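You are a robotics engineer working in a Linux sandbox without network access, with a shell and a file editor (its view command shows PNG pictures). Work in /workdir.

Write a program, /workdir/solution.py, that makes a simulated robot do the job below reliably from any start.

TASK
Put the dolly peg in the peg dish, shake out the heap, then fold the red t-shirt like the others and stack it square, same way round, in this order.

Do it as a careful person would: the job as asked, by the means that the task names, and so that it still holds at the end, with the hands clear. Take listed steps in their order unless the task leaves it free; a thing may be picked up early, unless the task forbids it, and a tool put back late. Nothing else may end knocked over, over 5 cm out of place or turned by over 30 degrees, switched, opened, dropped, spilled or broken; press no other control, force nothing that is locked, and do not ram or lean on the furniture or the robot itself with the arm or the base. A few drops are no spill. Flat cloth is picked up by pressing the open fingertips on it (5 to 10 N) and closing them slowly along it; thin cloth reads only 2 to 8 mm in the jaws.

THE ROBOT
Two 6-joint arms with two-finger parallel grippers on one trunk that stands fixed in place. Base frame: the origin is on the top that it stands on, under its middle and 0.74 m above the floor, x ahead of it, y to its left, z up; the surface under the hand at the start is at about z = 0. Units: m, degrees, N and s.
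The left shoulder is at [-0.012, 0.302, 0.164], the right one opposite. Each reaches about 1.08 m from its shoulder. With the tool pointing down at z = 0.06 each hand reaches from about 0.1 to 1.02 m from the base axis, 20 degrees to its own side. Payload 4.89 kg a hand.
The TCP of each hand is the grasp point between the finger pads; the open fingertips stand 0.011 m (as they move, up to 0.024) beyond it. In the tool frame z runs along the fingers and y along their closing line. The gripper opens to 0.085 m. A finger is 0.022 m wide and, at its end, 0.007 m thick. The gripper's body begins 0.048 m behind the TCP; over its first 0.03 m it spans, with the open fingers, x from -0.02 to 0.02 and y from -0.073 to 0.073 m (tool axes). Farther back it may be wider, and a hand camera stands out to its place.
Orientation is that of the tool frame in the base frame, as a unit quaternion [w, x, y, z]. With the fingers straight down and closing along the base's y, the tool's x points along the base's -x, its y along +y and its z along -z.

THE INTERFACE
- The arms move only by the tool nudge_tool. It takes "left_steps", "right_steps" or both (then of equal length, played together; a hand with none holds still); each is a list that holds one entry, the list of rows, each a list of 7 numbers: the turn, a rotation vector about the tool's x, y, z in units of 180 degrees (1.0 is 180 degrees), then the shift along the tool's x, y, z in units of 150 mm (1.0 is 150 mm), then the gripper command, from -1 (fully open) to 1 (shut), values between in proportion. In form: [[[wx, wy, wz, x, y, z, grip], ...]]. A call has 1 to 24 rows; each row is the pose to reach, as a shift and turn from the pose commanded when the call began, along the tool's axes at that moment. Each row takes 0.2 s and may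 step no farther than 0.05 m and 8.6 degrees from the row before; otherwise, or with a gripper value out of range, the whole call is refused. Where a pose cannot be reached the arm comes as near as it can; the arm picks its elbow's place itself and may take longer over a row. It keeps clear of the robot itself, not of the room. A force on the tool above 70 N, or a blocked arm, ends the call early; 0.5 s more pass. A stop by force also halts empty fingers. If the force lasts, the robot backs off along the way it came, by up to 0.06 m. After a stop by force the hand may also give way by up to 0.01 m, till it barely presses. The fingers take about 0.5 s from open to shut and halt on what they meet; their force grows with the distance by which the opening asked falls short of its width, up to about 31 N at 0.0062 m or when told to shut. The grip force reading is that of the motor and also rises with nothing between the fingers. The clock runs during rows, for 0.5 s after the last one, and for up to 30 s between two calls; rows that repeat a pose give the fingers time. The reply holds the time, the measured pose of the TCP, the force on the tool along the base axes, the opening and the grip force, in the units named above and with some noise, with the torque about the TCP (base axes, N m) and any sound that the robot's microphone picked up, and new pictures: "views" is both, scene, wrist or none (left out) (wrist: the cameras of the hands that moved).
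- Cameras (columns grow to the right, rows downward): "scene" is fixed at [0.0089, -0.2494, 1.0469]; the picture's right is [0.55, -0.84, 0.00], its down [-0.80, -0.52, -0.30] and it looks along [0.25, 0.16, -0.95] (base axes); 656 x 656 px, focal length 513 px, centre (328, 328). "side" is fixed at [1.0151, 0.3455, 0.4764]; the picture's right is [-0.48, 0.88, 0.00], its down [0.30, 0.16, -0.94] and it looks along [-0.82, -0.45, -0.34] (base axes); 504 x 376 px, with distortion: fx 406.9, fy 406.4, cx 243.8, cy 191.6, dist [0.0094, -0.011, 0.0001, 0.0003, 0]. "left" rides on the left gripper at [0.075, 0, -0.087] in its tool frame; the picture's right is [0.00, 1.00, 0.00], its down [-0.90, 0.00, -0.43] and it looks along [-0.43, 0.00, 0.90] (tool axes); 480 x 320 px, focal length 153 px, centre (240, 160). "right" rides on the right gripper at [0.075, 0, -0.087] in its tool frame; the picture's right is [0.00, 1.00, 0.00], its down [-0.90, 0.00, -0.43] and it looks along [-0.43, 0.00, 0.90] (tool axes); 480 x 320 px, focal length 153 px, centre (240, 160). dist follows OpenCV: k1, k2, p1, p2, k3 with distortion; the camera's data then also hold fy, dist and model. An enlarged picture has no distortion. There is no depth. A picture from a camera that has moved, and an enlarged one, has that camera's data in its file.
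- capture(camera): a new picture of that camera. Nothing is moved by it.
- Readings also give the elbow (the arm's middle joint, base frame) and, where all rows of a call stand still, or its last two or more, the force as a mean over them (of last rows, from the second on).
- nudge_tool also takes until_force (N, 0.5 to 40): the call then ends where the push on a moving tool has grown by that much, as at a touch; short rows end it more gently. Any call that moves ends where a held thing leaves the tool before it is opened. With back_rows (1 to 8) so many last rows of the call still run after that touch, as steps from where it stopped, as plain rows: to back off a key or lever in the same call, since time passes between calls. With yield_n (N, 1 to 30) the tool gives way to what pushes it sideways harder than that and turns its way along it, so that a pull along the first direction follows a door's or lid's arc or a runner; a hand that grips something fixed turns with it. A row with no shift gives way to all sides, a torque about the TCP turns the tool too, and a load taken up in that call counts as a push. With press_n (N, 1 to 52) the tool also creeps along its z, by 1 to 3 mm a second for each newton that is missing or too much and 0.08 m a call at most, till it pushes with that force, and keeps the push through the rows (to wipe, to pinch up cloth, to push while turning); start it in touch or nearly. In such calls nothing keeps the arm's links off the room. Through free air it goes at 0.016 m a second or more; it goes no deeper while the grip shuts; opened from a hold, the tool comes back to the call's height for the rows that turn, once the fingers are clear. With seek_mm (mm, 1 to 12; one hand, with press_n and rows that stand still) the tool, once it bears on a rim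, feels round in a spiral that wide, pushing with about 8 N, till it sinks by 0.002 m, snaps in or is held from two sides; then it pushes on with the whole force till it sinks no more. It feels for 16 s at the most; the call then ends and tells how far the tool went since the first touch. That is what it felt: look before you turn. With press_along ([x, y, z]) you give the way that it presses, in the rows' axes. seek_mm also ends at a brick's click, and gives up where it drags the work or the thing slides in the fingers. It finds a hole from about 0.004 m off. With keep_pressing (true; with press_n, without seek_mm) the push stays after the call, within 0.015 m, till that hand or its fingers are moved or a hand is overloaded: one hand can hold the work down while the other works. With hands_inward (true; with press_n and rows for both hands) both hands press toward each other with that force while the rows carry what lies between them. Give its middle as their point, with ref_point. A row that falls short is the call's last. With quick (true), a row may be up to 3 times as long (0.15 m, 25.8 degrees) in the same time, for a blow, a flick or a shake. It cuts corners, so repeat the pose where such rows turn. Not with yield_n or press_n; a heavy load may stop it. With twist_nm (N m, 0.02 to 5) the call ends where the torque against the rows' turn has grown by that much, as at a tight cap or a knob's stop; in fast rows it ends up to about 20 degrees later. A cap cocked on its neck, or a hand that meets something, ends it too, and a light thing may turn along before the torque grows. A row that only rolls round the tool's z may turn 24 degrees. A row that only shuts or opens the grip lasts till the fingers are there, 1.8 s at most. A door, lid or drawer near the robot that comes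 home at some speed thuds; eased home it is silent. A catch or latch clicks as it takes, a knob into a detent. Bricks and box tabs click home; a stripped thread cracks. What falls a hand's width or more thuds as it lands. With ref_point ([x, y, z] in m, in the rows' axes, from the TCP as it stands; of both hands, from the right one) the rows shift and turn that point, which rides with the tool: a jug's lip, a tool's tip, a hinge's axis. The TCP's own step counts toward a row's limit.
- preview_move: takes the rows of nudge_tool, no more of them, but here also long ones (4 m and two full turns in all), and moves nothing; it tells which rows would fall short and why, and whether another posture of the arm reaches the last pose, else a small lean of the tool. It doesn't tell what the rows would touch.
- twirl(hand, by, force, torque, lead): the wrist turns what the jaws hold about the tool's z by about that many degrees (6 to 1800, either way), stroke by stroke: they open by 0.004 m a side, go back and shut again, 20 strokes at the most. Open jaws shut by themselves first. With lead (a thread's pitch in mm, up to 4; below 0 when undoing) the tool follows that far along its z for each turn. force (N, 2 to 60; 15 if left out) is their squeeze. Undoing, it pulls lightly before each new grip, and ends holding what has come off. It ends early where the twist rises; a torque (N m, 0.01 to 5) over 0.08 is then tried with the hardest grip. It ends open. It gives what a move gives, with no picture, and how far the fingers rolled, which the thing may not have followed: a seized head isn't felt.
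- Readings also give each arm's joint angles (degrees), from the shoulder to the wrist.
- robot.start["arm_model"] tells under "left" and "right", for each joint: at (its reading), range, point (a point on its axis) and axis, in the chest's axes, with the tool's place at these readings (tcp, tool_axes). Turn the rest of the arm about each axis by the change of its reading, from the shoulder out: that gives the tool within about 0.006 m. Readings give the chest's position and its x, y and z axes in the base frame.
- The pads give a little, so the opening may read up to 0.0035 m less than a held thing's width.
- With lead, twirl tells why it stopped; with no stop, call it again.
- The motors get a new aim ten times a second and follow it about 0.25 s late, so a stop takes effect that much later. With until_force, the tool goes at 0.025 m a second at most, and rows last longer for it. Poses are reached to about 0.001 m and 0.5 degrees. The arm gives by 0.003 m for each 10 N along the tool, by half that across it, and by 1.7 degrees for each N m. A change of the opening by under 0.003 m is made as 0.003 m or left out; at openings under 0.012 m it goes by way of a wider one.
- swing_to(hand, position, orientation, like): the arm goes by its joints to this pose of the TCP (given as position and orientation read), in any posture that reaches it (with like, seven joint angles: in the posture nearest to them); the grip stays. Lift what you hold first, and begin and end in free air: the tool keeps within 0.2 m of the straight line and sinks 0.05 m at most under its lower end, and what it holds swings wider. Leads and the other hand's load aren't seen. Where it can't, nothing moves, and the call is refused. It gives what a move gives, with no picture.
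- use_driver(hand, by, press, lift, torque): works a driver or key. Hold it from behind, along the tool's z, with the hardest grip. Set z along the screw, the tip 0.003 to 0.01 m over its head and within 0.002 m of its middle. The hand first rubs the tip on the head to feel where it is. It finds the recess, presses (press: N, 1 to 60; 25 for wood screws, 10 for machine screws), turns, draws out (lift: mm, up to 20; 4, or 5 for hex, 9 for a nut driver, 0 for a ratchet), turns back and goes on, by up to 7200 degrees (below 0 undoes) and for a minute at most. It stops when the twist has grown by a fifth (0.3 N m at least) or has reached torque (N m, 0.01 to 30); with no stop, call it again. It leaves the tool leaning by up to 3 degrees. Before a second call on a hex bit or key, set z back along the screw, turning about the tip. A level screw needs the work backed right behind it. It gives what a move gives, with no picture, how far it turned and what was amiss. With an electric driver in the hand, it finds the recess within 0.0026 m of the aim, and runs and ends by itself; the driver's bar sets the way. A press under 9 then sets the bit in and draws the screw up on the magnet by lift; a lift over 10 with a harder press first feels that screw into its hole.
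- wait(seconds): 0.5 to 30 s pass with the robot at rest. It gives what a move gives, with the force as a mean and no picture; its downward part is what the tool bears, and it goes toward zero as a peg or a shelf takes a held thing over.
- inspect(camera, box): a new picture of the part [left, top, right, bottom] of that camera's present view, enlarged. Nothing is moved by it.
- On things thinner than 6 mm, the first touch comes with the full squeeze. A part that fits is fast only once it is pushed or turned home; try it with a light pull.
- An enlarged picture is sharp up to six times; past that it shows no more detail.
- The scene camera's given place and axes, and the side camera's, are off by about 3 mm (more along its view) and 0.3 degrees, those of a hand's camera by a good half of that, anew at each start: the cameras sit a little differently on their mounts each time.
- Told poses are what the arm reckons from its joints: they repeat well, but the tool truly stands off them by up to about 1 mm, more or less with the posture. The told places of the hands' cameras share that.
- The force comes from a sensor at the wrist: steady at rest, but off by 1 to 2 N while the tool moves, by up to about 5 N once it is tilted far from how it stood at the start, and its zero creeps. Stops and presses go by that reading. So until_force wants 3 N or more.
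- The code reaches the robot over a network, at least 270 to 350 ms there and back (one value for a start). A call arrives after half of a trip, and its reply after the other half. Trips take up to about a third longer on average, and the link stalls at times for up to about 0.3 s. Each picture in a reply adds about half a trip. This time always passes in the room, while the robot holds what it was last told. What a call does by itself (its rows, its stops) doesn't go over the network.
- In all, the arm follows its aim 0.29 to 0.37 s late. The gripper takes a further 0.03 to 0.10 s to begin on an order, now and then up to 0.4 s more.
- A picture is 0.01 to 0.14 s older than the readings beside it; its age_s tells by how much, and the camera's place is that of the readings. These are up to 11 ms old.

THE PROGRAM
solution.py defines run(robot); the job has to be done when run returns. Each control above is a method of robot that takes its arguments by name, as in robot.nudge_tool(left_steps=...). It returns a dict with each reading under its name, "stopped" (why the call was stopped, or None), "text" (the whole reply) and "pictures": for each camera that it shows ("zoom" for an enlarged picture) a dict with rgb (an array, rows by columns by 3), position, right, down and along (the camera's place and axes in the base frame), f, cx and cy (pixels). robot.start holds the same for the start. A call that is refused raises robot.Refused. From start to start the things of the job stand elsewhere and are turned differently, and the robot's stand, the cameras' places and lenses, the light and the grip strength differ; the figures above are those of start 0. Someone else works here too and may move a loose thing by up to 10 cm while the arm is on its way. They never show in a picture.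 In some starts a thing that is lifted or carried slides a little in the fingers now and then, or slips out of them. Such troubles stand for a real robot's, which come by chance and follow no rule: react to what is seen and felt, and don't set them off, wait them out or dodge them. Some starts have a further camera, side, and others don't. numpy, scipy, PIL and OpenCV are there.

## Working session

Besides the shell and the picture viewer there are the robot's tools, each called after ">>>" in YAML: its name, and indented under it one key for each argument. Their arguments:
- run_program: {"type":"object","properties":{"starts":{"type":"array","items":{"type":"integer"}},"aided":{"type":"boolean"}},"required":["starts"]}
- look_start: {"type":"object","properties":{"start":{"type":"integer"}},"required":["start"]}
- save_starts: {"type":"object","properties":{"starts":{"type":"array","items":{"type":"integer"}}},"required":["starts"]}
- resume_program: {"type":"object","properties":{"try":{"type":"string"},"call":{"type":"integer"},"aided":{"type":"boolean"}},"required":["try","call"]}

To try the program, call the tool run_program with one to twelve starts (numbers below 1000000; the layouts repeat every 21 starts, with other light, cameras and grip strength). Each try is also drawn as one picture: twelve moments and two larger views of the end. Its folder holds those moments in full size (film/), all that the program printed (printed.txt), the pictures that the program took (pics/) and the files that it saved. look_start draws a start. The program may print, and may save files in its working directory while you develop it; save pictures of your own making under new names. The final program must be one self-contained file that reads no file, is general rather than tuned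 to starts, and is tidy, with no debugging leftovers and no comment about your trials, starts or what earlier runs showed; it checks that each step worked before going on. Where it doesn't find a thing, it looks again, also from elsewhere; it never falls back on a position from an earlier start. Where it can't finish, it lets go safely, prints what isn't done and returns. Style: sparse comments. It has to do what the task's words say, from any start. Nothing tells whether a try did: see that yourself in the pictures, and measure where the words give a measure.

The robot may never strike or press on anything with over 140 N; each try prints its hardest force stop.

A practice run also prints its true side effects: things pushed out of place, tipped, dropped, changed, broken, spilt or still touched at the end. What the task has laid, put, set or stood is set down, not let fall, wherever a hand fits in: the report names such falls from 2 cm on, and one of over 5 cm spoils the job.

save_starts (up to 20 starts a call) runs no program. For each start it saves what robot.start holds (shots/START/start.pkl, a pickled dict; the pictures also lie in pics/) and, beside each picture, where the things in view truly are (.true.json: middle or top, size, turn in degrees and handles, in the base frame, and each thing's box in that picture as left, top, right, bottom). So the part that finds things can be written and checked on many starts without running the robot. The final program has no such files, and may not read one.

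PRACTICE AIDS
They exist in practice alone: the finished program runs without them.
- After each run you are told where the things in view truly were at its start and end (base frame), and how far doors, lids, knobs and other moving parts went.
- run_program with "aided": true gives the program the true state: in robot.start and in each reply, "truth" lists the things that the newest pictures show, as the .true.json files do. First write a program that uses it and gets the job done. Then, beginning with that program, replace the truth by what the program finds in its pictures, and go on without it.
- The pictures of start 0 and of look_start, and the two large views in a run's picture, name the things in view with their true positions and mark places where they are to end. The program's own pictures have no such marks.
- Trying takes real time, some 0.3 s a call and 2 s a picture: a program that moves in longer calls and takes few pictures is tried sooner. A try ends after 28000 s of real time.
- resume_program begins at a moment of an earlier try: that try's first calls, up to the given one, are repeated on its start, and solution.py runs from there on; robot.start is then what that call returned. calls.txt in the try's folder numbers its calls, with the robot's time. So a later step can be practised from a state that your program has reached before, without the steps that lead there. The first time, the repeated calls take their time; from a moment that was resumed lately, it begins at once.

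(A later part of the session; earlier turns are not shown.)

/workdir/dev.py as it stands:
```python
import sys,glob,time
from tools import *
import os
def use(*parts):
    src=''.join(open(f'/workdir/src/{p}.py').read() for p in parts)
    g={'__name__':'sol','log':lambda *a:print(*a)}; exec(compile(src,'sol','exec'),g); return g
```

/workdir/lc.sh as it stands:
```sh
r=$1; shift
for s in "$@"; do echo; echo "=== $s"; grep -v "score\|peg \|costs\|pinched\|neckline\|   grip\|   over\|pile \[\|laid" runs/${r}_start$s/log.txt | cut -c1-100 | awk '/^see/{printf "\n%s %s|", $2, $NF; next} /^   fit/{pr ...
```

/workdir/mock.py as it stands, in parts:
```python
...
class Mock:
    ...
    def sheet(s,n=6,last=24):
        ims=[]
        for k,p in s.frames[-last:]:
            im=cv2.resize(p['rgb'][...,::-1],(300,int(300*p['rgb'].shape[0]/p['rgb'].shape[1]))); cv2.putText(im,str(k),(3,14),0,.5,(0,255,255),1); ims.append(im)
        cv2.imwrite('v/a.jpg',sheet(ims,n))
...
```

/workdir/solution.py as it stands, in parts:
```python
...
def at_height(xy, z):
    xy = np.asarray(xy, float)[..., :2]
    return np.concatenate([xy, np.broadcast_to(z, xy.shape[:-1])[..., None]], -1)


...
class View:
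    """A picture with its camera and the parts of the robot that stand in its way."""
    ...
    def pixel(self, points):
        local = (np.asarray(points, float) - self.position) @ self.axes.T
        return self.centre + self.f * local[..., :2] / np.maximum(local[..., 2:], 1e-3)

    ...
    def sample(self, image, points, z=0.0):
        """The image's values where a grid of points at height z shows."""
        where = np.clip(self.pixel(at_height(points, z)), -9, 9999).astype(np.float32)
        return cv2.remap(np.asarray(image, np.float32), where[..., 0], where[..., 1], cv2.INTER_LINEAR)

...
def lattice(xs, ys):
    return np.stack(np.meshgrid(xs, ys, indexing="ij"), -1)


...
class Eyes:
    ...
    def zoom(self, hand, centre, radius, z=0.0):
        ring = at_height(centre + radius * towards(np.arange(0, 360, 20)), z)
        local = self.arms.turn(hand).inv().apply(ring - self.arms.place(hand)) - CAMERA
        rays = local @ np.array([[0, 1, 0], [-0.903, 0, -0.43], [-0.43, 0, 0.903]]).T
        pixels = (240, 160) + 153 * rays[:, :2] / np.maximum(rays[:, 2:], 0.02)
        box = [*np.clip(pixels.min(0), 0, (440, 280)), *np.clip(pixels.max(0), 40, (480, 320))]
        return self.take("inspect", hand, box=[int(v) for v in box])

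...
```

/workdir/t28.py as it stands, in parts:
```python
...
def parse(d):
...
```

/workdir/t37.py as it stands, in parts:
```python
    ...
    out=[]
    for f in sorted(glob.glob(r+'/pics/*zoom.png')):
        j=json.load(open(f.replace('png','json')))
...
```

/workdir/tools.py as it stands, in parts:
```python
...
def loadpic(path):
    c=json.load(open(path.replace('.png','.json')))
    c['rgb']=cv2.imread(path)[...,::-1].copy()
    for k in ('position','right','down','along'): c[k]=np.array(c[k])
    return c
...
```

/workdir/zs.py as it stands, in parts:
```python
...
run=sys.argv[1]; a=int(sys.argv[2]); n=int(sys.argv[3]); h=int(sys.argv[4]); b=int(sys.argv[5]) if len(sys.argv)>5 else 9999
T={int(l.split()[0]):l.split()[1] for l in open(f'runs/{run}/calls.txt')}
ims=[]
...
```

View /workdir/runs/022_start2000/film.png

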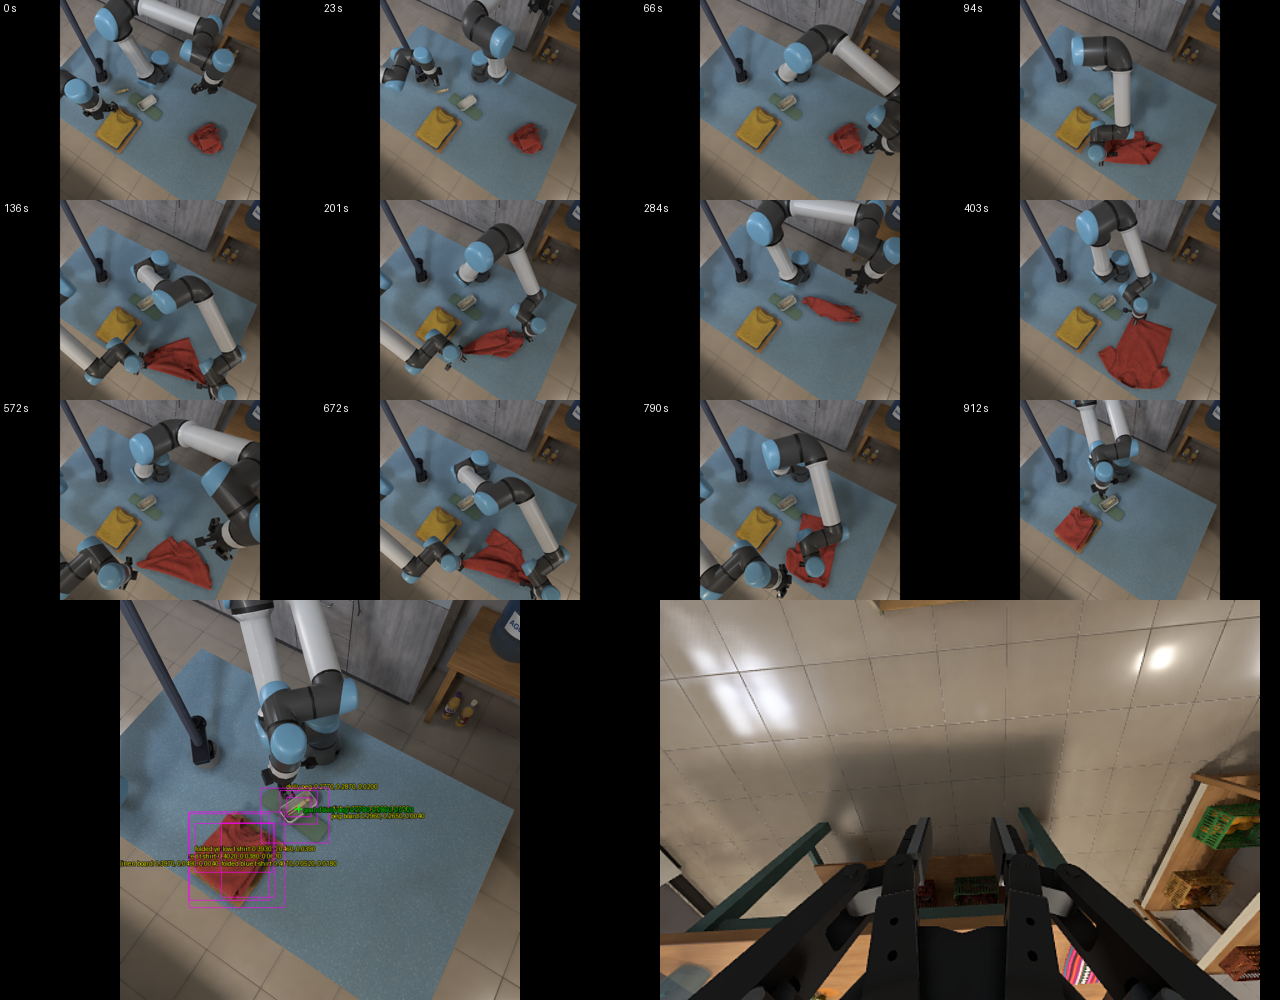

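```bash
cd /workdir && grep -n "dish score\|peg " runs/022_start2000/log.txt | cut -c1-200; sed -n 50,62p runs/022_start2000/log.txt | cut -c1-420; grep -B3 DROPPED runs/022_start*/log.txt | grep -v costs | cut -c10-250
```

```text
2:   dish score 0.12 [0.273 0.278] 112.0
3:   dish score 0.56 [0.273 0.272] 113.0
4:   dish score 0.55 [0.271 0.272] 112.0
5:   peg score 0.08 [0.282 0.244] 157.0
7:   peg score 0.43 [0.137 0.118] 93.0
8:   peg plan [(10, 'left', [93.0, -1.0, 15.0]), (10, 'left', [-87.0, -1.0, 15.0]), (2, 'right', [93.0, 0.0, 0.0]), (10, 'right', [-87.0, -1.0, 15.0])]
9:   peg score 0.55 [0.134 0.112] 92.0
10:   peg plan [(0, 'right', [92.0, 0.0, 0.0]), (12, 'right', [-88.0, -1.0, 15.0])]
11:   peg grasp [ 0.135  0.112  0.001 92.     0.     0.     0.034] 0.0161
12:   dish score 0.50 [0.27  0.271] 113.0
13:   peg down [  0.271   0.272   0.012 113.      0.      0.      0.   ] 0.0161
14:   dish score 0.51 [0.27  0.271] 113.0
15:   peg score 0.20 [0.264 0.284] 117.0
200:   dish score 0.52 [0.277 0.284] 113.0
see 248 [ 0.648  0.431 59.225  0.451  0.428] 0.139 
   fit 0.04 flat 0.05 fault 0.013 [  0.64   0.41 330.64 279.33   0.21] 0 []
   neckline 0.024
REACH [0.243 0.205] face -1 lays 0
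facing -1 [(175, 1), (1060, -1), (1083, 1), (1256, -1)] 172
   costs [265.  19. 262.   8.]
lay [0.78 0.34] 60 0.317 -> [0.77 0.33] 330.0 1 60
   pinched {'left': ([0.857, 0.478, 0.002], [91.0, 0.0, 0.0], 0.0024, 5.8), 'right': ([0.7, 0.202, 0.002], [30.0, 1.0, 1.0], 0.0029, 7.6)}
   STOP None ['left hand out of reach, approached as far as the arm can: row 2 (row 2: the arm would meet the other arm; short by 0.026 m and 5.0 degrees)'] {'left': ([0.85, 0.47, 0.01, 91.02, 0.0, 0.0, 0.0], [0.47, 0.68, 0.44, 91.05, 2.15, 3.99, 0.0]), 'right': ([0.69, 0.19, 0.01, 30.23, 0.0, 0.0, 0.0], [0.31, 0.4, 0.41, 30.13, -13.74, 30.48, 0.0])} gap 0.051
   DROPPED [0.0024, 0.0029]
see 284 [ 0.398  0.546 62.104  0.427  0.132] 0.038 
   fit 0.82 flat 2.67 fault 0.118 [  0.32   0.58 246.51 269.89  -0.  ] 0 ['miss']
   costs [   4.   76. 1208. 1314.]
start2000/log.txt-lay [0.78 0.34] 60 0.317 -> [0.77 0.33] 330.0 1 60
start2000/log.txt-   pinched {'left': ([0.857, 0.478, 0.002], [91.0, 0.0, 0.0], 0.0024, 5.8), 'right': ([0.7, 0.202, 0.002], [30.0, 1.0, 1.0], 0.0029, 7.6)}
start2000/log.txt-   STOP None ['left hand out of reach, approached as far as the arm can: row 2 (row 2: the arm would meet the other arm; short by 0.026 m and 5.0 degrees)'] {'left': ([0.85, 0.47, 0.01, 91.02, 0.0, 0.0, 0.0], [0.47, 0.68, 0
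start2000/log.txt:   DROPPED [0.0024, 0.0029]

start2000/log.txt-lay [0.58 0.58] 86 0.43 -> [0.75 0.33] 330.0 1 60
start2000/log.txt-   STOP None [] {'left': ([0.59, 0.8, 0.1, 76.96, 0.0, 0.0, 0.04], [0.59, 0.8, 0.1, 77.02, 0.25, 0.05, 0.02]), 'right': ([0.56, 0.37, 0.1, 103.57, 7.17, 11.23, 0.04], [0.56, 0.37, 0.12, 103.51, 6.35, 12.7, 0.02])} gap 0.189
start2000/log.txt:   DROPPED [0.0348, 0.0353]

start2001/log.txt-   grip hem [0.03  0.154]
start2001/log.txt-fold 1 ['sleeve', 'hem'] 41
start2001/log.txt-   pinched {'right': ([0.247, 0.385, 0.005], [49.0, -18.0, -7.0], 0.0, 5.9), 'left': ([0.064, 0.135, 0.004], [-140.0, 11.0, 5.0], 0.0038, 8.0)}
start2001/log.txt:   DROPPED [0.0038, 0.0]

start2001/log.txt-   grip hem [0.029 0.159]
start2001/log.txt-fold 1 ['sleeve', 'hem'] 37
start2001/log.txt-   pinched {'right': ([0.238, 0.388, 0.004], [52.0, -20.0, 11.0], 0.0, 6.4), 'left': ([0.06, 0.138, 0.004], [-140.0, 5.0, 6.0], 0.0021, 8.2)}
start2001/log.txt:   DROPPED [0.0021, 0.0]

start2001/log.txt-   grip hem [0.028 0.162]
start2001/log.txt-fold 1 ['sleeve', 'hem'] 39
start2001/log.txt-   pinched {'right': ([0.229, 0.394, 0.005], [52.0, -19.0, -6.0], 0.0, 5.6), 'left': ([0.058, 0.14, 0.004], [-140.0, 12.0, 6.0], 0.0024, 8.5)}
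start2001/log.txt:   DROPPED [0.0024, 0.0]

start2001/log.txt-   grip hem [0.029 0.169]
start2001/log.txt-fold 1 ['sleeve', 'hem'] 44
start2001/log.txt-   pinched {'right': ([0.222, 0.403, 0.005], [50.0, -23.0, 0.0], 0.0, 6.4), 'left': ([0.053, 0.147, 0.004], [-140.0, 6.0, 7.0], 0.0024, 5.1)}
start2001/log.txt:   DROPPED [0.0024, 0.0]

start2002/log.txt-lay [0.51 0.44] -15 0.315 -> [0.51 0.43] 75.0 -1 -15
start2002/log.txt-   pinched {'left': ([0.663, 0.395, 0.002], [-39.0, 0.0, 0.0], 0.003, 7.4), 'right': ([0.356, 0.479, 0.003], [14.0, 4.0, 12.0], 0.0015, 6.5)}
start2002/log.txt-   STOP stopped in row 23 (right hand): the held thing left the tool; the commanded pose is now the measured one [] {'left': ([0.55, -0.03, 0.47, -38.37, 4.33, 0.57, 0.0], [0.55, -0.03, 0.47, -38.57, 4.32, 0.55, 0.0]), 'rig
start2002/log.txt:   DROPPED [0.0023, 0.0]

start2003/log.txt-stack [0.217 0.119] 134 width 0.139 along 0.058
start2003/log.txt-   pinched {'left': ([0.172, 0.166, 0.01], [44.0, 23.0, 16.0], 0.009, 11.6), 'right': ([0.262, 0.071, 0.006], [44.0, -7.0, 7.0], 0.0043, 12.6)}
start2003/log.txt:   DROPPED [0.009, 0.0043]

start2015/log.txt-lay [0.53 0.67] 90 0.421 -> [0.69 0.47] 0.0 1 90
start2015/log.txt-   pinched {'left': ([0.533, 0.884, 0.001], [75.0, 0.0, 0.0], 0.0035, 8.4), 'right': ([0.533, 0.462, 0.005], [80.0, 12.0, 23.0], 0.0, 7.6)}
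start2015/log.txt:   DROPPED [0.0035, 0.0]

start2018/log.txt-trail left [ 0.285 -0.193] [ 0.49 -0.03] [0.56 0.5 ]
start2018/log.txt-   STOP None [] {'left': ([0.29, -0.19, 0.15, -44.63, 0.0, 0.0, 0.04], [0.29, -0.19, 0.12, -44.41, 1.5, 1.86, 0.04]), 'right': ([-0.08, -0.81, 0.3, -104.92, 0.0, 0.0, 0.04], [-0.08, -0.82, 0.3, -104.95, 0.07, -0.09, 0.04])}
start2018/log.txt:   DROPPED [0.0344, 0.0403]
```

```bash
cd /workdir && ls runs/022_start2000/film; cat > t38.py <<'E'
from dev import *
import solution as S
r=sys.argv[1]; c=np.array([float(x) for x in sys.argv[2].split(',')]); T={int(l.split()[0]):float(l.split()[1]) for l in open(r+'/calls.txt') if l[0].isdigit()}
ims=[]
for f in sorted(glob.glob(r+'/pics/*zoom.png')+glob.glob(r+'/pics/*scene.png')):
    v=S.View(loadpic(f)); p=v.pixel(S.at_height(c,0.008))
    if not ((p>0)&(p<v.size)).all(): continue
    g=c+S.lattice(np.arange(0.1,-0.1,-0.001),np.arange(0.1,-0.1,-0.001))
    im=np.uint8(v.sample(v.rgb[...,::-1],g,0.008)); cv2.drawMarker(im,(100,100),(0,255,255),0,200,1)
    cv2.putText(im,'%d'%T.get(int(f.split('/')[-1].split('_')[0]),0),(3,18),0,.6,(255,255,255),2); ims.append(im)
cv2.imwrite('v/a.jpg',sheet(ims,8))
E
python3 t38.py runs/022_start2000 0.385,0.331
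```

```text
00_0s.png
01_23s.png
02_66s.png
03_94s.png
04_136s.png
05_201s.png
06_284s.png
07_403s.png
08_572s.png
09_672s.png
10_790s.png
11_912s.png
```

View /workdir/v/a.jpg

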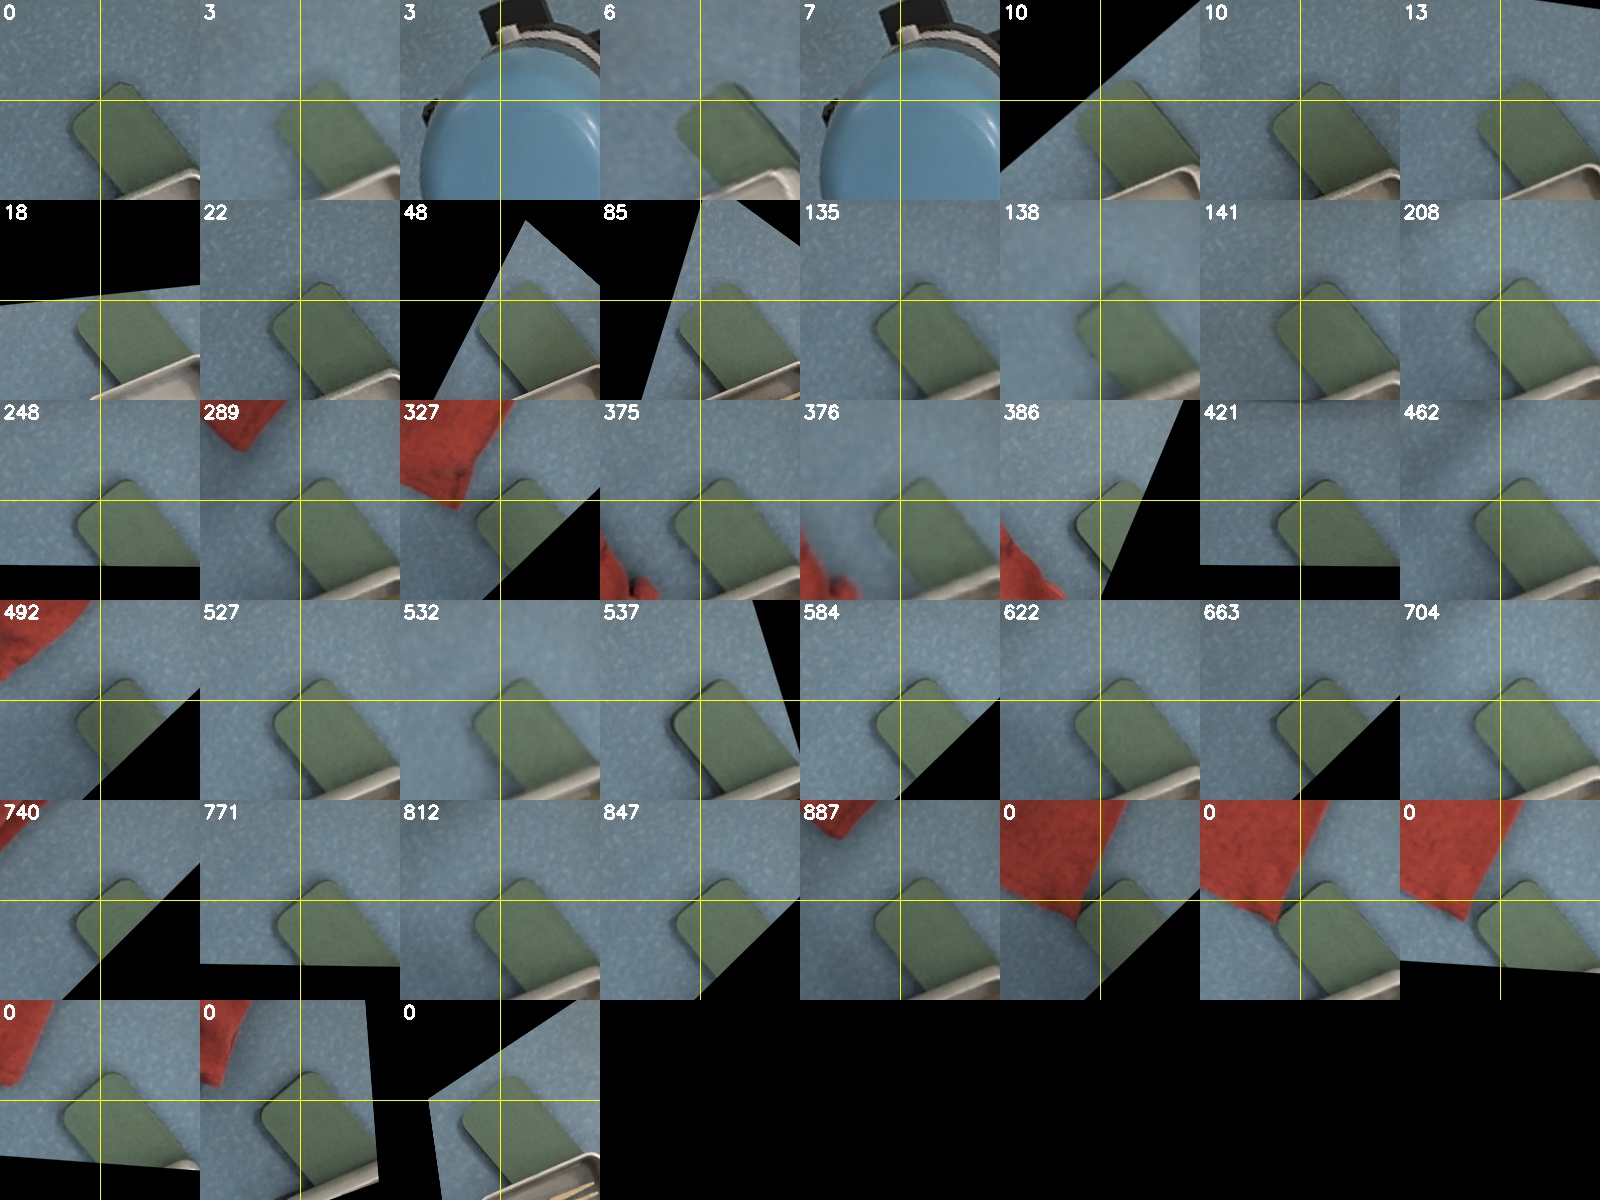

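```bash
cd /workdir && sh lc.sh 022 2001 2002 2004; cat zs.py; ls runs/022_start2001/pics/*zoom.png | tr '\n' ' ' | sed -e 's/runs.022_start2001.pics.//g'
```

```text
=== 2001
 wood 0.05 | wood 0.25 | handedness [348. 39. 309. 10. 244. 87. 240. 70.] | ROUND 1.0 48 |
62 0.029| f1.44 F3.79 e0.205 | trail left [0.459 0.201] [0.61 0.38] [ 0.28 -0.05] |
98 0.044| f0.64 F2.21 e0.111 | trail left [0.499 0.217] [0.61 0.38] [ 0.28 -0.05] |
134 0.058| f0.34 F1.40 e0.142 | ends [(111, 0), (119, 0), (18, 0), (10, 0)] | lay [0.39 0.08] 50 0.426 -> [0.35 0.23] 172.5 -1 82 | stretched 0.474 |
173 0.104| f0.05 F0.38 e0.117 | hem [(140, 0), (128, 0), (33, 0), (20, 0)] | lay [0.61 0.16] 81 0.246 -> [0.18 0.02] 217.5 -1 128 | stretched 0.27 |
208 0.143| f0.02 F0.02 e0.008 | REACH [0.235 0.248] face -1 lays 1 | foldable 1 0.089 0.042 | fold 1 ['sleeve', 'hem'] 41 | DROPPED [0.0038, 0.0] |
234 0.144| fold 1 ['sleeve', 'hem'] 37 | DROPPED [0.0021, 0.0] |
255 0.144| fold 1 ['sleeve', 'hem'] 39 | DROPPED [0.0024, 0.0] |
277 0.144| fold 1 ['sleeve', 'hem'] 44 | DROPPED [0.0024, 0.0] |
298 0.144| fold -1 ['sleeve', 'hem'] 5 |
324 0.107| strip [ 0.022 1.827 -0.003 0.431] [0.223 0.23 0.235 0.236 0.239 0.242 0.244 0.244 0.245 0.292 0.3 | BAD STRIP 4.38 | ROUND 1.0 324 |
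333 0.109| f0.03 F0.32 e0.059 | shoulder [(33, 0), (69, 0), (150, 0), (130, 0)] | lay [0.4 0.28] 133 0.214 -> [0.6 0.29] 37.5 1 128 | stretched 0.225 |
369 0.125| f0.03 F0.15 e0.019 | REACH [0.242 0.118] face -1 lays 0 | facing -1 [(42, 1), (105, -1), (247, 1), (169, -1)] 40 | lay [0.59 0.3 ] 130 0.246 -> [0.6 0.29] 37.5 1 128 |
406 0.131| f0.03 F0.11 e0.011 | REACH [0.244 0.135] face -1 lays 1 | facing -1 [(41, 1), (106, -1), (249, 1), (171, -1)] 40 | lay [0.6 0.28] 123 0.261 -> [0.6 0.29] 37.5 1 128 | stretched 0.274 |
444 0.132| f0.03 F0.09 e0.009 | REACH [0.243 0.149] face -1 lays 2 | facing -1 [(42, 1), (103, -1), (245, 1), (168, -1)] 40 | lay [0.62 0.29] 129 0.247 -> [0.6 0.29] 37.5 1 128 |
479 0.13| f0.04 F0.11 e0.011 | REACH [0.25 0.153] face -1 lays 3 | facing -1 [(41, 1), (109, -1), (251, 1), (174, -1)] 40 | lay [0.6 0.27] 118 0.261 -> [0.6 0.29] 37.5 1 128 | stretched 0.267 |
512 0.133| f0.03 F0.09 e0.008 | REACH [0.244 0.156] face -1 lays 4 | facing -1 [(43, 1), (99, -1), (241, 1), (164, -1)] 40 | lay [0.62 0.3 ] 132 0.246 -> [0.6 0.29] 37.5 1 128 |
542 0.129| f0.04 F0.11 e0.011 | REACH [0.247 0.153] face -1 lays 5 | hem [(57, 1), (25, -1), (183, -1), (116, 1)] | lay [0.3 0.07] 119 0.26 -> [0.18 0.02] 217.5 -1 128 | stretched 0.283 |
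571 0.131| f0.06 F0.09 e0.013 | REACH [0.186 0.195] face -1 lays 6 | foldable 1 0.095 0.065 | fold 1 ['sleeve', 'hem'] 25 |
596 0.102| fold -1 ['sleeve', 'hem'] 4 |
621 0.073| strip [ 0.005 -1.728 -0.002 0.431] [0.165 0.173 0.177 0.178 0.18 0.178 0.179 0.178 0.178 0.177 0.1 | halve [0.406 0.002 0.118 2.685] |
648 0.036| folded [0.215 0.069] 217 size [0.219 0.182] fill 0.90 jut 0.003 collar 0.070 -0.006 creases 0.017 [0 | stack [0.167 0.035] 127 width 0.131 along 0.060 |
682 0.037| folded [ 0.606 -0.152] 181 size [0.219 0.187] fill 0.89 jut 0.005 collar 0.081 0.001 creases 0.017 [ | RESULT [-0.001 -0.011] -4 [-0.012 -0.003] fault 0.56 | wood 0.28 |

=== 2002
 wood 0.01 | wood 0.15 | handedness [289. 59. 160. 10. 179. 74. 174. 54.] | ROUND 1.0 48 |
61 0.028| f1.54 F3.94 e0.225 | trail left [0.389 0.511] [0.27 0.1 ] [0.65 0.48] |
93 0.062| f0.28 F1.25 e0.137 | ends [(8, 0), (3, 0), (298, 0), (329, 0)] | lay [0.47 0.33] 40 0.462 -> [0.34 0.31] 157.5 -1 68 | stretched 0.51 |
130 0.09| f0.05 F0.61 e0.112 | shoulder [(70, 0), (70, 0), (175, 0), (139, 0)] | lay [0.53 0.34] 108 0.252 -> [0.28 0.24] 165.0 -1 75 |
161 0.133| f0.07 F0.09 e0.022 | REACH [0.194 0.25 ] face -1 lays 0 | facing -1 [(216, 1), (115, -1), (224, 1), (224, -1)] 84 | lay [0.27 0.25] 76 0.309 -> [0.51 0.43] 75.0 -1 -15 |
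196 0.139| f0.03 F0.04 e0.008 | REACH [0.204 0.246] face -1 lays 1 | facing -1 [(130, 1), (120, -1), (313, 1), (230, -1)] 84 | lay [0.51 0.44] -15 0.315 -> [0.51 0.43] 75.0 -1 -15 | STOP stopped in row 23 (righ
229 0.022| f2.07 F5.22 e0.218 | trail left [0.491 0.247] [0.27 0.1 ] [0.65 0.48] |
259 0.05| f0.44 F1.81 e0.117 | ends [(6, 0), (1, 0), (381, 0), (410, 0)] | lay [0.53 0.33] 46 0.432 -> [0.34 0.31] 157.5 -1 68 | stretched 0.48 |
296 0.07| f0.20 F1.03 e0.133 | trail left [0.246 0.1 ] [0.27 0.1 ] [0.65 0.48] |
335 0.043| f0.68 F2.19 e0.157 | ends [(6, 0), (1, 0), (525, 0), (554, 0)] | lay [0.52 0.37] 48 0.458 -> [0.34 0.31] 157.5 -1 68 | stretched 0.506 |
371 0.095| f0.04 F0.56 e0.102 | shoulder [(69, 0), (69, 0), (80, 0), (120, 0)] | lay [0.46 0.15] 31 0.252 -> [0.28 0.24] 165.0 -1 75 |
403 0.124| f0.09 F0.16 e0.042 | REACH [0.214 0.187] face -1 lays 2 | facing -1 [(207, 1), (114, -1), (224, 1), (224, -1)] 84 | lay [0.26 0.25] 75 0.301 -> [0.51 0.43] 75.0 -1 -15 |
437 0.136| f0.06 F0.07 e0.016 | REACH [0.221 0.226] face -1 lays 3 | foldable 42 0.026 0.087 | fold 1 ['sleeve', 'hem'] 27 |
455 0.103| fold -1 ['sleeve', 'hem'] 1 |
477 0.068| strip [-0.014 -0.132 -0. 0.431] [0.161 0.16 0.16 0.158 0.162 0.163 0.165 0.166 0.166 0.166 0.1 | halve [ 0.397 -0.005 0.127 -8.261] |
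499 0.032| folded [0.449 0.142] 264 size [0.224 0.174] fill 0.83 jut 0.009 collar 0.047 0.009 creases 0.035 [0. | ROUND 1.0 499 |
501 0.035| f1.12 F2.99 e0.189 | trail left [0.532 0.235] [0.27 0.1 ] [0.65 0.48] |
536 0.039| f0.81 F2.54 e0.144 | trail left [0.43 0.316] [0.27 0.1 ] [0.65 0.48] |
572 0.056| f0.38 F1.49 e0.157 | ends [(6, 0), (1, 0), (478, 0), (514, 0)] | lay [0.51 0.36] 50 0.457 -> [0.34 0.31] 157.5 -1 68 | stretched 0.505 |
607 0.106| f0.06 F0.38 e0.111 | shoulder [(70, 0), (70, 0), (179, 0), (140, 0)] | lay [0.55 0.33] 106 0.253 -> [0.28 0.24] 165.0 -1 75 |
639 0.132| f0.06 F0.09 e0.016 | REACH [0.185 0.225] face 1 lays 0 | facing 1 [(239, -1), (289, 1), (311, -1), (100, 1)] 84 | lay [0.27 0.25] 74 0.3 -> [0.68 0.16] 337.5 1 68 |
664 0.139| f0.04 F0.06 e0.014 | REACH [0.248 0.238] face -1 lays 1 | foldable 1 -0.019 0.005 | fold 1 ['sleeve', 'hem'] 15 |
693 0.108| fold -1 ['sleeve', 'hem'] 4 |
719 0.072| strip [-0.001 -2.297 0.001 0.427] [0.171 0.171 0.172 0.174 0.177 0.182 0.18 0.18 0.182 0.181 0.1 | halve [ 0.397 -0.003 0.129 -4.3 ] |
744 0.036| folded [0.422 0.262] 517 size [0.215 0.192] fill 0.86 jut 0.005 collar 0.068 0.004 creases 0.026 [0. | stack [0.37 0.284] 67 width 0.134 along 0.057 |
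777 0.039| folded [ 0.581 -0.176] 174 size [0.219 0.198] fill 0.90 jut 0.003 collar 0.079 0.006 creases 0.013 [ | RESULT [-0.001 -0.003] -2 [-0.011 0.007] fault 0.55 | wood 0.15 |

=== 2004
 wood 0.07 | wood 0.26 | handedness [441. 375. 37. 15. 148. 144. 27. 23.] | ROUND 1.0 48 |
63 0.029| f1.40 F3.77 e0.198 | trail left [0.508 0.466] [0.36 0.07] [0.5 0.6] |
101 0.061| f0.25 F1.31 e0.083 | ends [(1, 0), (1, 0), (583, 0), (602, 0)] | lay [0.49 0.41] 83 0.419 -> [0.65 0.13] 330.0 1 60 | stretched 0.467 |
138 0.077| f0.07 F0.83 e0.156 | shoulder [(88, 0), (134, 0), (12, 0), (27, 0)] | lay [0.65 0.32] 9 0.252 -> [0.66 0.03] 322.5 1 52 |
169 0.11| f0.14 F0.29 e0.038 | hem [(12, 0), (10, 0), (25, 0), (51, 0)] | lay [0.41 0.24] 41 0.277 -> [0.31 0.28] 150.0 -1 60 |
199 0.137| f0.03 F0.04 e0.011 | REACH [0.227 0.202] face -1 lays 1 | facing -1 [(26, 1), (204, -1), (202, 1), (255, -1)] 26 | lay [0.62 0.12] 61 0.309 -> [0.66 0.03] 322.5 1 52 |
232 0.143| f0.03 F0.03 e0.005 | REACH [0.243 0.229] face -1 lays 2 | foldable 0 -0.013 0.081 | fold 1 ['sleeve', 'hem'] 27 |
258 0.105| fold -1 ['sleeve', 'hem'] 0 |
277 0.075| strip [-0.005 -0.999 -0.001 0.431] [0.164 0.167 0.174 0.178 0.182 0.184 0.186 0.188 0.188 0.186 0.1 | halve [ 0.402 -0.002 0.14 -2.192] |
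300 0.04| folded [0.434 0.208] 507 size [0.225 0.213] fill 0.83 jut 0.016 collar 0.040 0.032 creases 0.045 [0. | ROUND 1.0 300 |
303 0.043| f0.82 F2.29 e0.175 | trail left [0.459 0.08 ] [0.36 0.07] [0.5 0.6] |
339 0.046| f0.60 F2.05 e0.175 | trail left [0.49 0.35] [0.36 0.07] [0.5 0.6] |
370 0.053| f0.42 F1.64 e0.166 | ends [(1, 0), (1, 0), (457, 0), (476, 0)] | lay [0.43 0.4 ] 73 0.419 -> [0.65 0.13] 330.0 1 60 | stretched 0.467 |
404 0.09| f0.08 F0.60 e0.101 | shoulder [(152, 0), (130, 0), (11, 0), (25, 0)] | lay [0.46 0.14] 99 0.252 -> [0.66 0.03] 322.5 1 52 |
435 0.13| f0.04 F0.10 e0.012 | REACH [0.201 0.157] face -1 lays 0 | facing -1 [(26, 1), (179, -1), (176, 1), (229, -1)] 26 | lay [0.69 0.05] 60 0.247 -> [0.66 0.03] 322.5 1 52 |
465 0.138| f0.04 F0.05 e0.011 | REACH [0.214 0.228] face -1 lays 1 | foldable 0 0.001 0.046 | fold 1 ['sleeve', 'hem'] 15 |
489 0.107| fold -1 ['sleeve', 'hem'] 0 |
508 0.077| strip [-0.008 -0.085 -0.001 0.429] [0.169 0.174 0.175 0.176 0.18 0.185 0.192 0.191 0.191 0.191 0.1 | halve [ 0.398 0. 0.149 -0.286] |
533 0.04| folded [0.418 0.225] 496 size [0.224 0.199] fill 0.89 jut 0.006 collar 0.039 0.006 creases 0.047 [0. | stack [0.374 0.268] 46 width 0.147 along 0.062 |
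566 0.043| folded [ 0.281 -0.187] 135 size [0.233 0.209] fill 0.88 jut 0.007 collar 0.068 0.010 creases 0.018 [ | RESULT [ 0.005 -0.001] 0 [0.003 0.018] fault 0.87 | wood 0.25 |
import sys,glob,cv2,os
from tools import *
# zs.py run_start first_call ncol size [last]
run=sys.argv[1]; a=int(sys.argv[2]); n=int(sys.argv[3]); h=int(sys.argv[4]); b=int(sys.argv[5]) if len(sys.argv)>5 else 9999
T={int(l.split()[0]):l.split()[1] for l in open(f'runs/{run}/calls.txt')}
ims=[]
for f in sorted(glob.glob(f'runs/{run}/pics/*zoom.png')):
    k=int(os.path.basename(f)[:3])
    if not a<=k<=b: continue
    im=cv2.imread(f); s=h/max(im.shape[:2]); im=cv2.resize(im,None,fx=s,fy=s,interpolation=cv2.INTER_AREA)
    cv2.putText(im,f'{k} t{T.get(k)}',(3,14),0,.5,(0,255,255),1); ims.append(im)
cv2.imwrite('v/a.jpg',sheet(ims,n),[1,88]); print(len(ims))
002_zoom.png 005_zoom.png 008_zoom.png 011_zoom.png 014_zoom.png 017_zoom.png 023_zoom.png 033_zoom.png 036_zoom.png 051_zoom.png 066_zoom.png 082_zoom.png 096_zoom.png 097_zoom.png 105_zoom.png 114_zoom.png 122_zoom.png 130_zoom.png 139_zoom.png 142_zoom.png 154_zoom.png 155_zoom.png 166_zoom.png 167_zoom.png 180_zoom.png 181_zoom.png 190_zoom.png 191_zoom.png 202_zoom.png 203_zoom.png 212_zoom.png 213_zoom.png 224_zoom.png 225_zoom.png 233_zoom.png 241_zoom.png 250_zoom.png 252_zoom.png 263_zoom.png 265_zoom.png 
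```

```bash
cd /workdir && python3 zs.py 022_start2001 96 5 380 225; grep -n "grip sleeve\|pinched" runs/022_start2001/log.txt | head -20 | cut -c1-200
```

```text
22
23:   pinched {'left': ([0.459, 0.201, 0.006], [-58.0, 0.0, 0.0], 0.0063, 6.6)}
28:   pinched {'left': ([0.497, 0.218, 0.003], [-118.0, 0.0, 0.0], 0.0063, 8.3)}
34:   pinched {'left': ([0.53, 0.247, 0.002], [51.0, 0.0, 0.0], 0.0049, 7.1), 'right': ([0.255, -0.077, 0.0], [61.0, 0.0, 0.0], 0.0049, 9.3)}
41:   pinched {'left': ([0.63, 0.283, 0.003], [-102.0, 0.0, 0.0], 0.0063, 6.4), 'right': ([0.594, 0.039, 0.003], [78.0, 0.0, 0.0], 0.0059, 6.3)}
49:   grip sleeve [0.327 0.231]
52:   pinched {'right': ([0.247, 0.385, 0.005], [49.0, -18.0, -7.0], 0.0, 5.9), 'left': ([0.064, 0.135, 0.004], [-140.0, 11.0, 5.0], 0.0038, 8.0)}
56:   grip sleeve [0.323 0.238]
59:   pinched {'right': ([0.238, 0.388, 0.004], [52.0, -20.0, 11.0], 0.0, 6.4), 'left': ([0.06, 0.138, 0.004], [-140.0, 5.0, 6.0], 0.0021, 8.2)}
63:   grip sleeve [0.32 0.25]
66:   pinched {'right': ([0.229, 0.394, 0.005], [52.0, -19.0, -6.0], 0.0, 5.6), 'left': ([0.058, 0.14, 0.004], [-140.0, 12.0, 6.0], 0.0024, 8.5)}
70:   grip sleeve [0.32  0.261]
73:   pinched {'right': ([0.222, 0.403, 0.005], [50.0, -23.0, 0.0], 0.0, 6.4), 'left': ([0.053, 0.147, 0.004], [-140.0, 6.0, 7.0], 0.0024, 5.1)}
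77:   grip sleeve [0.321 0.246]
80:   pinched {'right': ([0.509, 0.039, 0.002], [28.0, 0.0, 0.0], 0.0049, 6.7), 'left': ([0.214, -0.074, 0.002], [-142.0, 0.0, 0.0], 0.0053, 7.1)}
91:   pinched {'left': ([0.331, 0.362, 0.003], [-26.0, -6.0, 1.0], 0.0024, 6.8), 'right': ([0.476, 0.205, 0.004], [64.0, 0.0, 0.0], 0.0056, 6.7)}
100:   pinched {'left': ([0.507, 0.397, 0.002], [-24.0, 0.0, 0.0], 0.0049, 7.4), 'right': ([0.669, 0.208, 0.004], [80.0, 0.0, 0.0], 0.0028, 6.8)}
108:   pinched {'left': ([0.531, 0.392, 0.002], [-36.0, 0.0, 0.0], 0.0024, 7.2), 'right': ([0.675, 0.173, 0.004], [56.0, 0.0, 0.0], 0.0053, 7.1)}
117:   pinched {'left': ([0.538, 0.39, 0.002], [-38.0, 0.0, 0.0], 0.0046, 7.6), 'right': ([0.695, 0.198, 0.002], [91.0, 0.0, 0.0], 0.0024, 7.0)}
125:   pinched {'left': ([0.539, 0.383, 0.002], [-43.0, 0.0, 0.0], 0.0024, 7.3), 'right': ([0.664, 0.151, 0.004], [54.0, 0.0, 0.0], 0.0032, 6.2)}
134:   pinched {'left': ([0.535, 0.397, 0.002], [-38.0, 0.0, 0.0], 0.0024, 8.4), 'right': ([0.702, 0.212, 0.002], [87.0, 2.0, 2.0], 0.0028, 8.0)}
```

View /workdir/v/a.jpg

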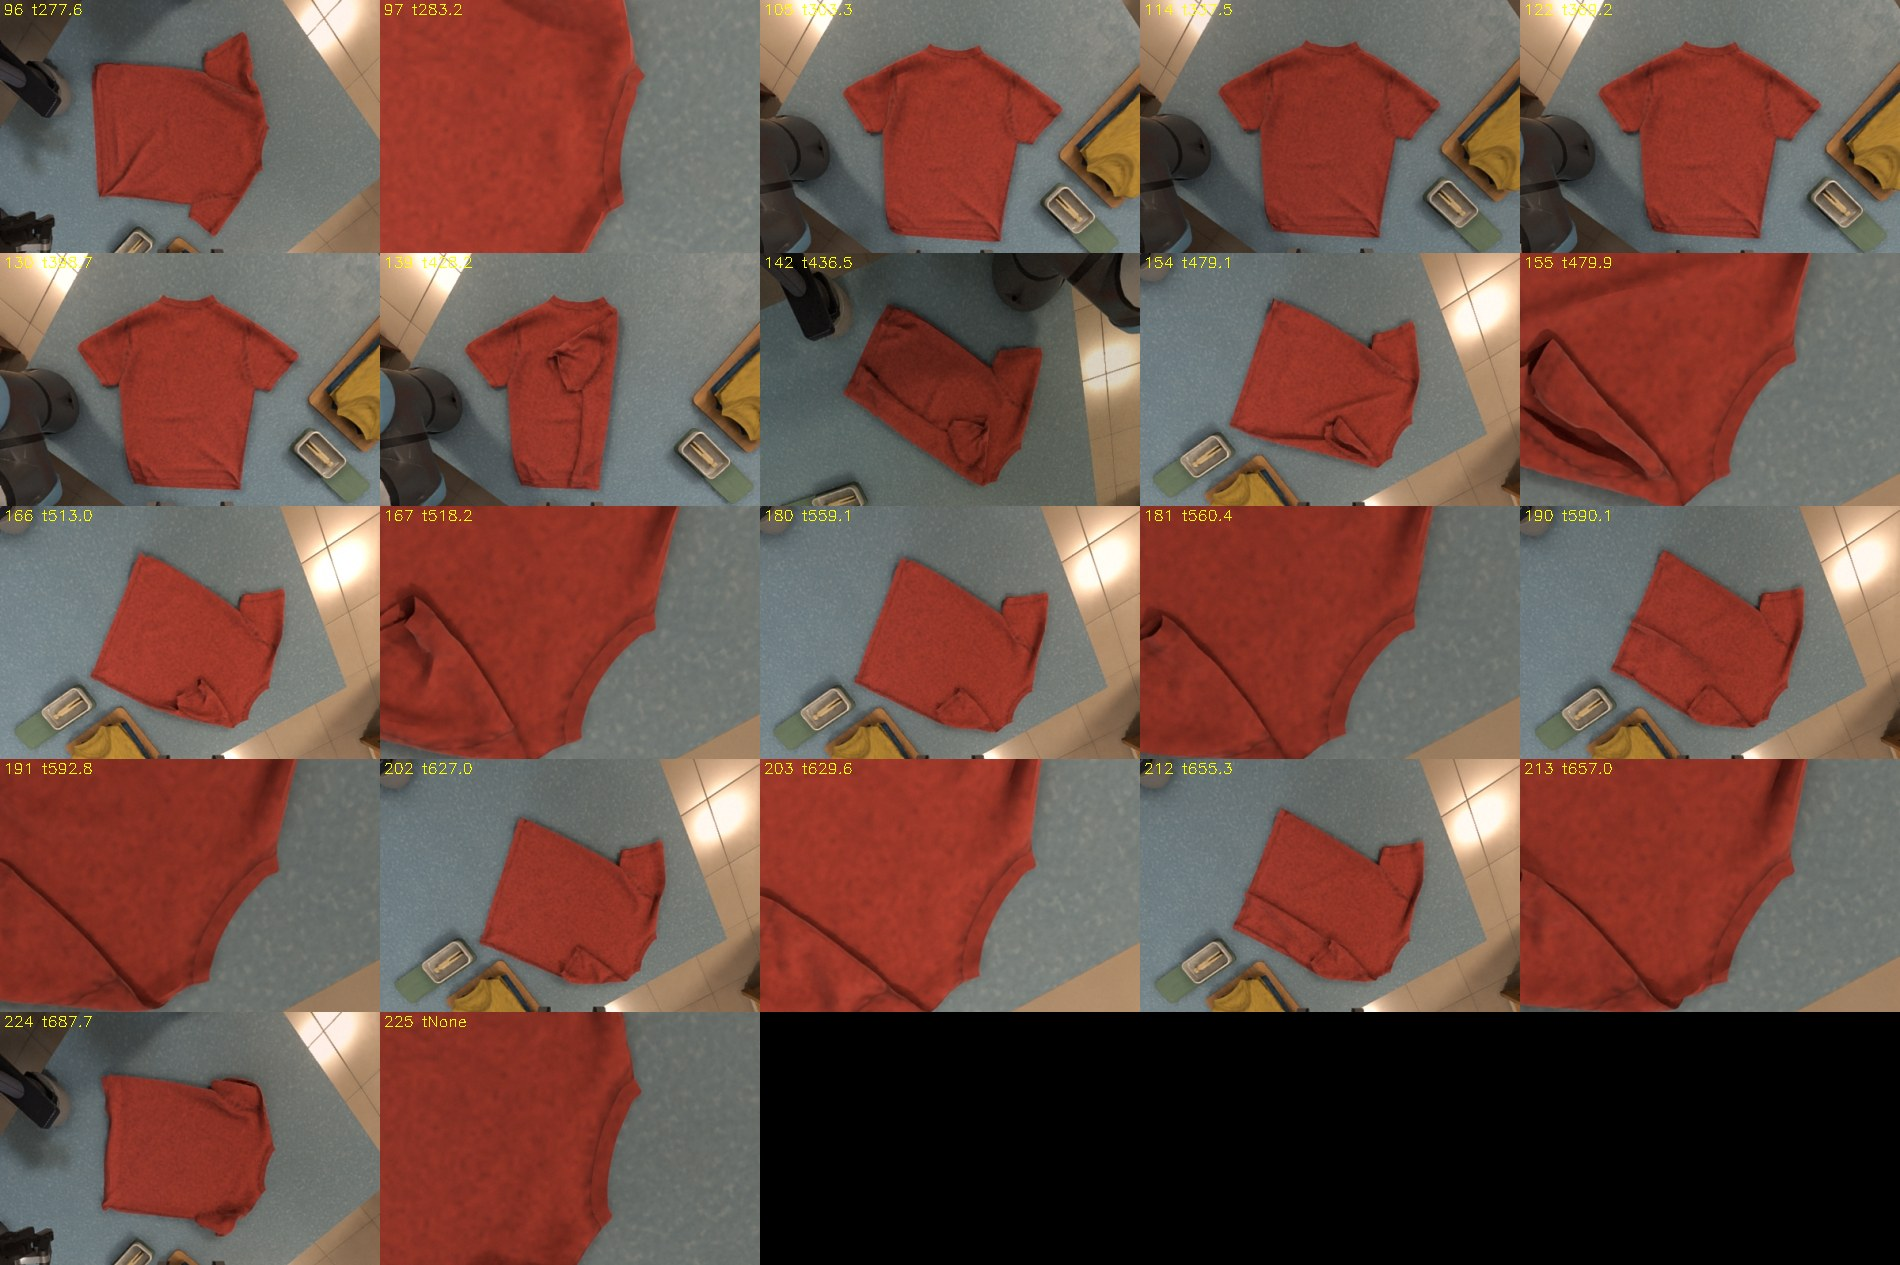

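```bash
cd /workdir && cat > t39.py <<'E'
from t28 import *
for d in sorted(glob.glob('runs/019_start*')+glob.glob('runs/02[02]_start*')):
    S=parse(d); i=0
    while i<len(S):
        a=S[i]
        if 'reach' in a and min(a['reach'])<0.178:
            o=[]
            while i<len(S) and 'reach' in S[i]:
                s=S[i]; o.append('%d%s'%(min(s['reach'])*1000,{'facing':'S','hem':'H','trail':'t'}.get(([x for x in s['act'] if x!='D'] or ['-'])[0],'.')+'t'*('trail' in s['act']))); i+=1
            print(a['d'],*o)
        i+=1
E
python3 t39.py; grep -m12 "peg \|dish \|wood" runs/022_start2002/log.txt; python3 zs.py 022_start2002 5 4 480 40
```

```text
019_start23 175S 174S 174tt
019_start26 168S 196S 221.
019_start30 164S 158S 214S 232.
019_start31 174S 235S 241.
019_start34 174S
019_start35 176S 184S 208S 204.
019_start35 176S 169S 185S 219.
020_start1002 167S
020_start1006 171tt
020_start1006 174S 172S 213S 240.
020_start1007 168S
020_start1007 144S 166.
020_start1008 177S 170S 175S 235.
020_start1008 165S 184S 241.
020_start1011 172S
020_start1011 169S 178S 188S 189.
022_start2001 118S 135S 149S 153S 156S 153H 186.
022_start2003 177S 206S 240.
022_start2004 157S 214.
   dish score 0.44 [ 0.334 -0.139] 12.0
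   dish score 0.62 [ 0.338 -0.15 ] 13.0
   peg score 0.08 [ 0.315 -0.157] 154.0
   wood 0.01
   peg score 0.12 [-0.012  0.042] 0.0
   peg score 0.27 [ 0.373 -0.261] 73.0
   peg plan [(1, 'left', [73.0, 0.0, 0.0]), (5, 'left', [-107.0, 0.0, 0.0]), (3, 'right', [73.0, 0.0, 0.0]), (4, 'right', [-107.0, 0.0, 0.0])]
   peg score 0.27 [ 0.375 -0.263] 71.0
   peg plan [(1, 'left', [71.0, 0.0, 0.0]), (5, 'left', [-109.0, 0.0, 0.0])]
   peg grasp [ 0.376 -0.262  0.009 71.     0.     0.     0.034] 0.016
   dish score 0.56 [ 0.338 -0.147] 13.0
   peg down [ 0.339 -0.148  0.012 13.     0.     0.     0.   ] 0.016
8
```

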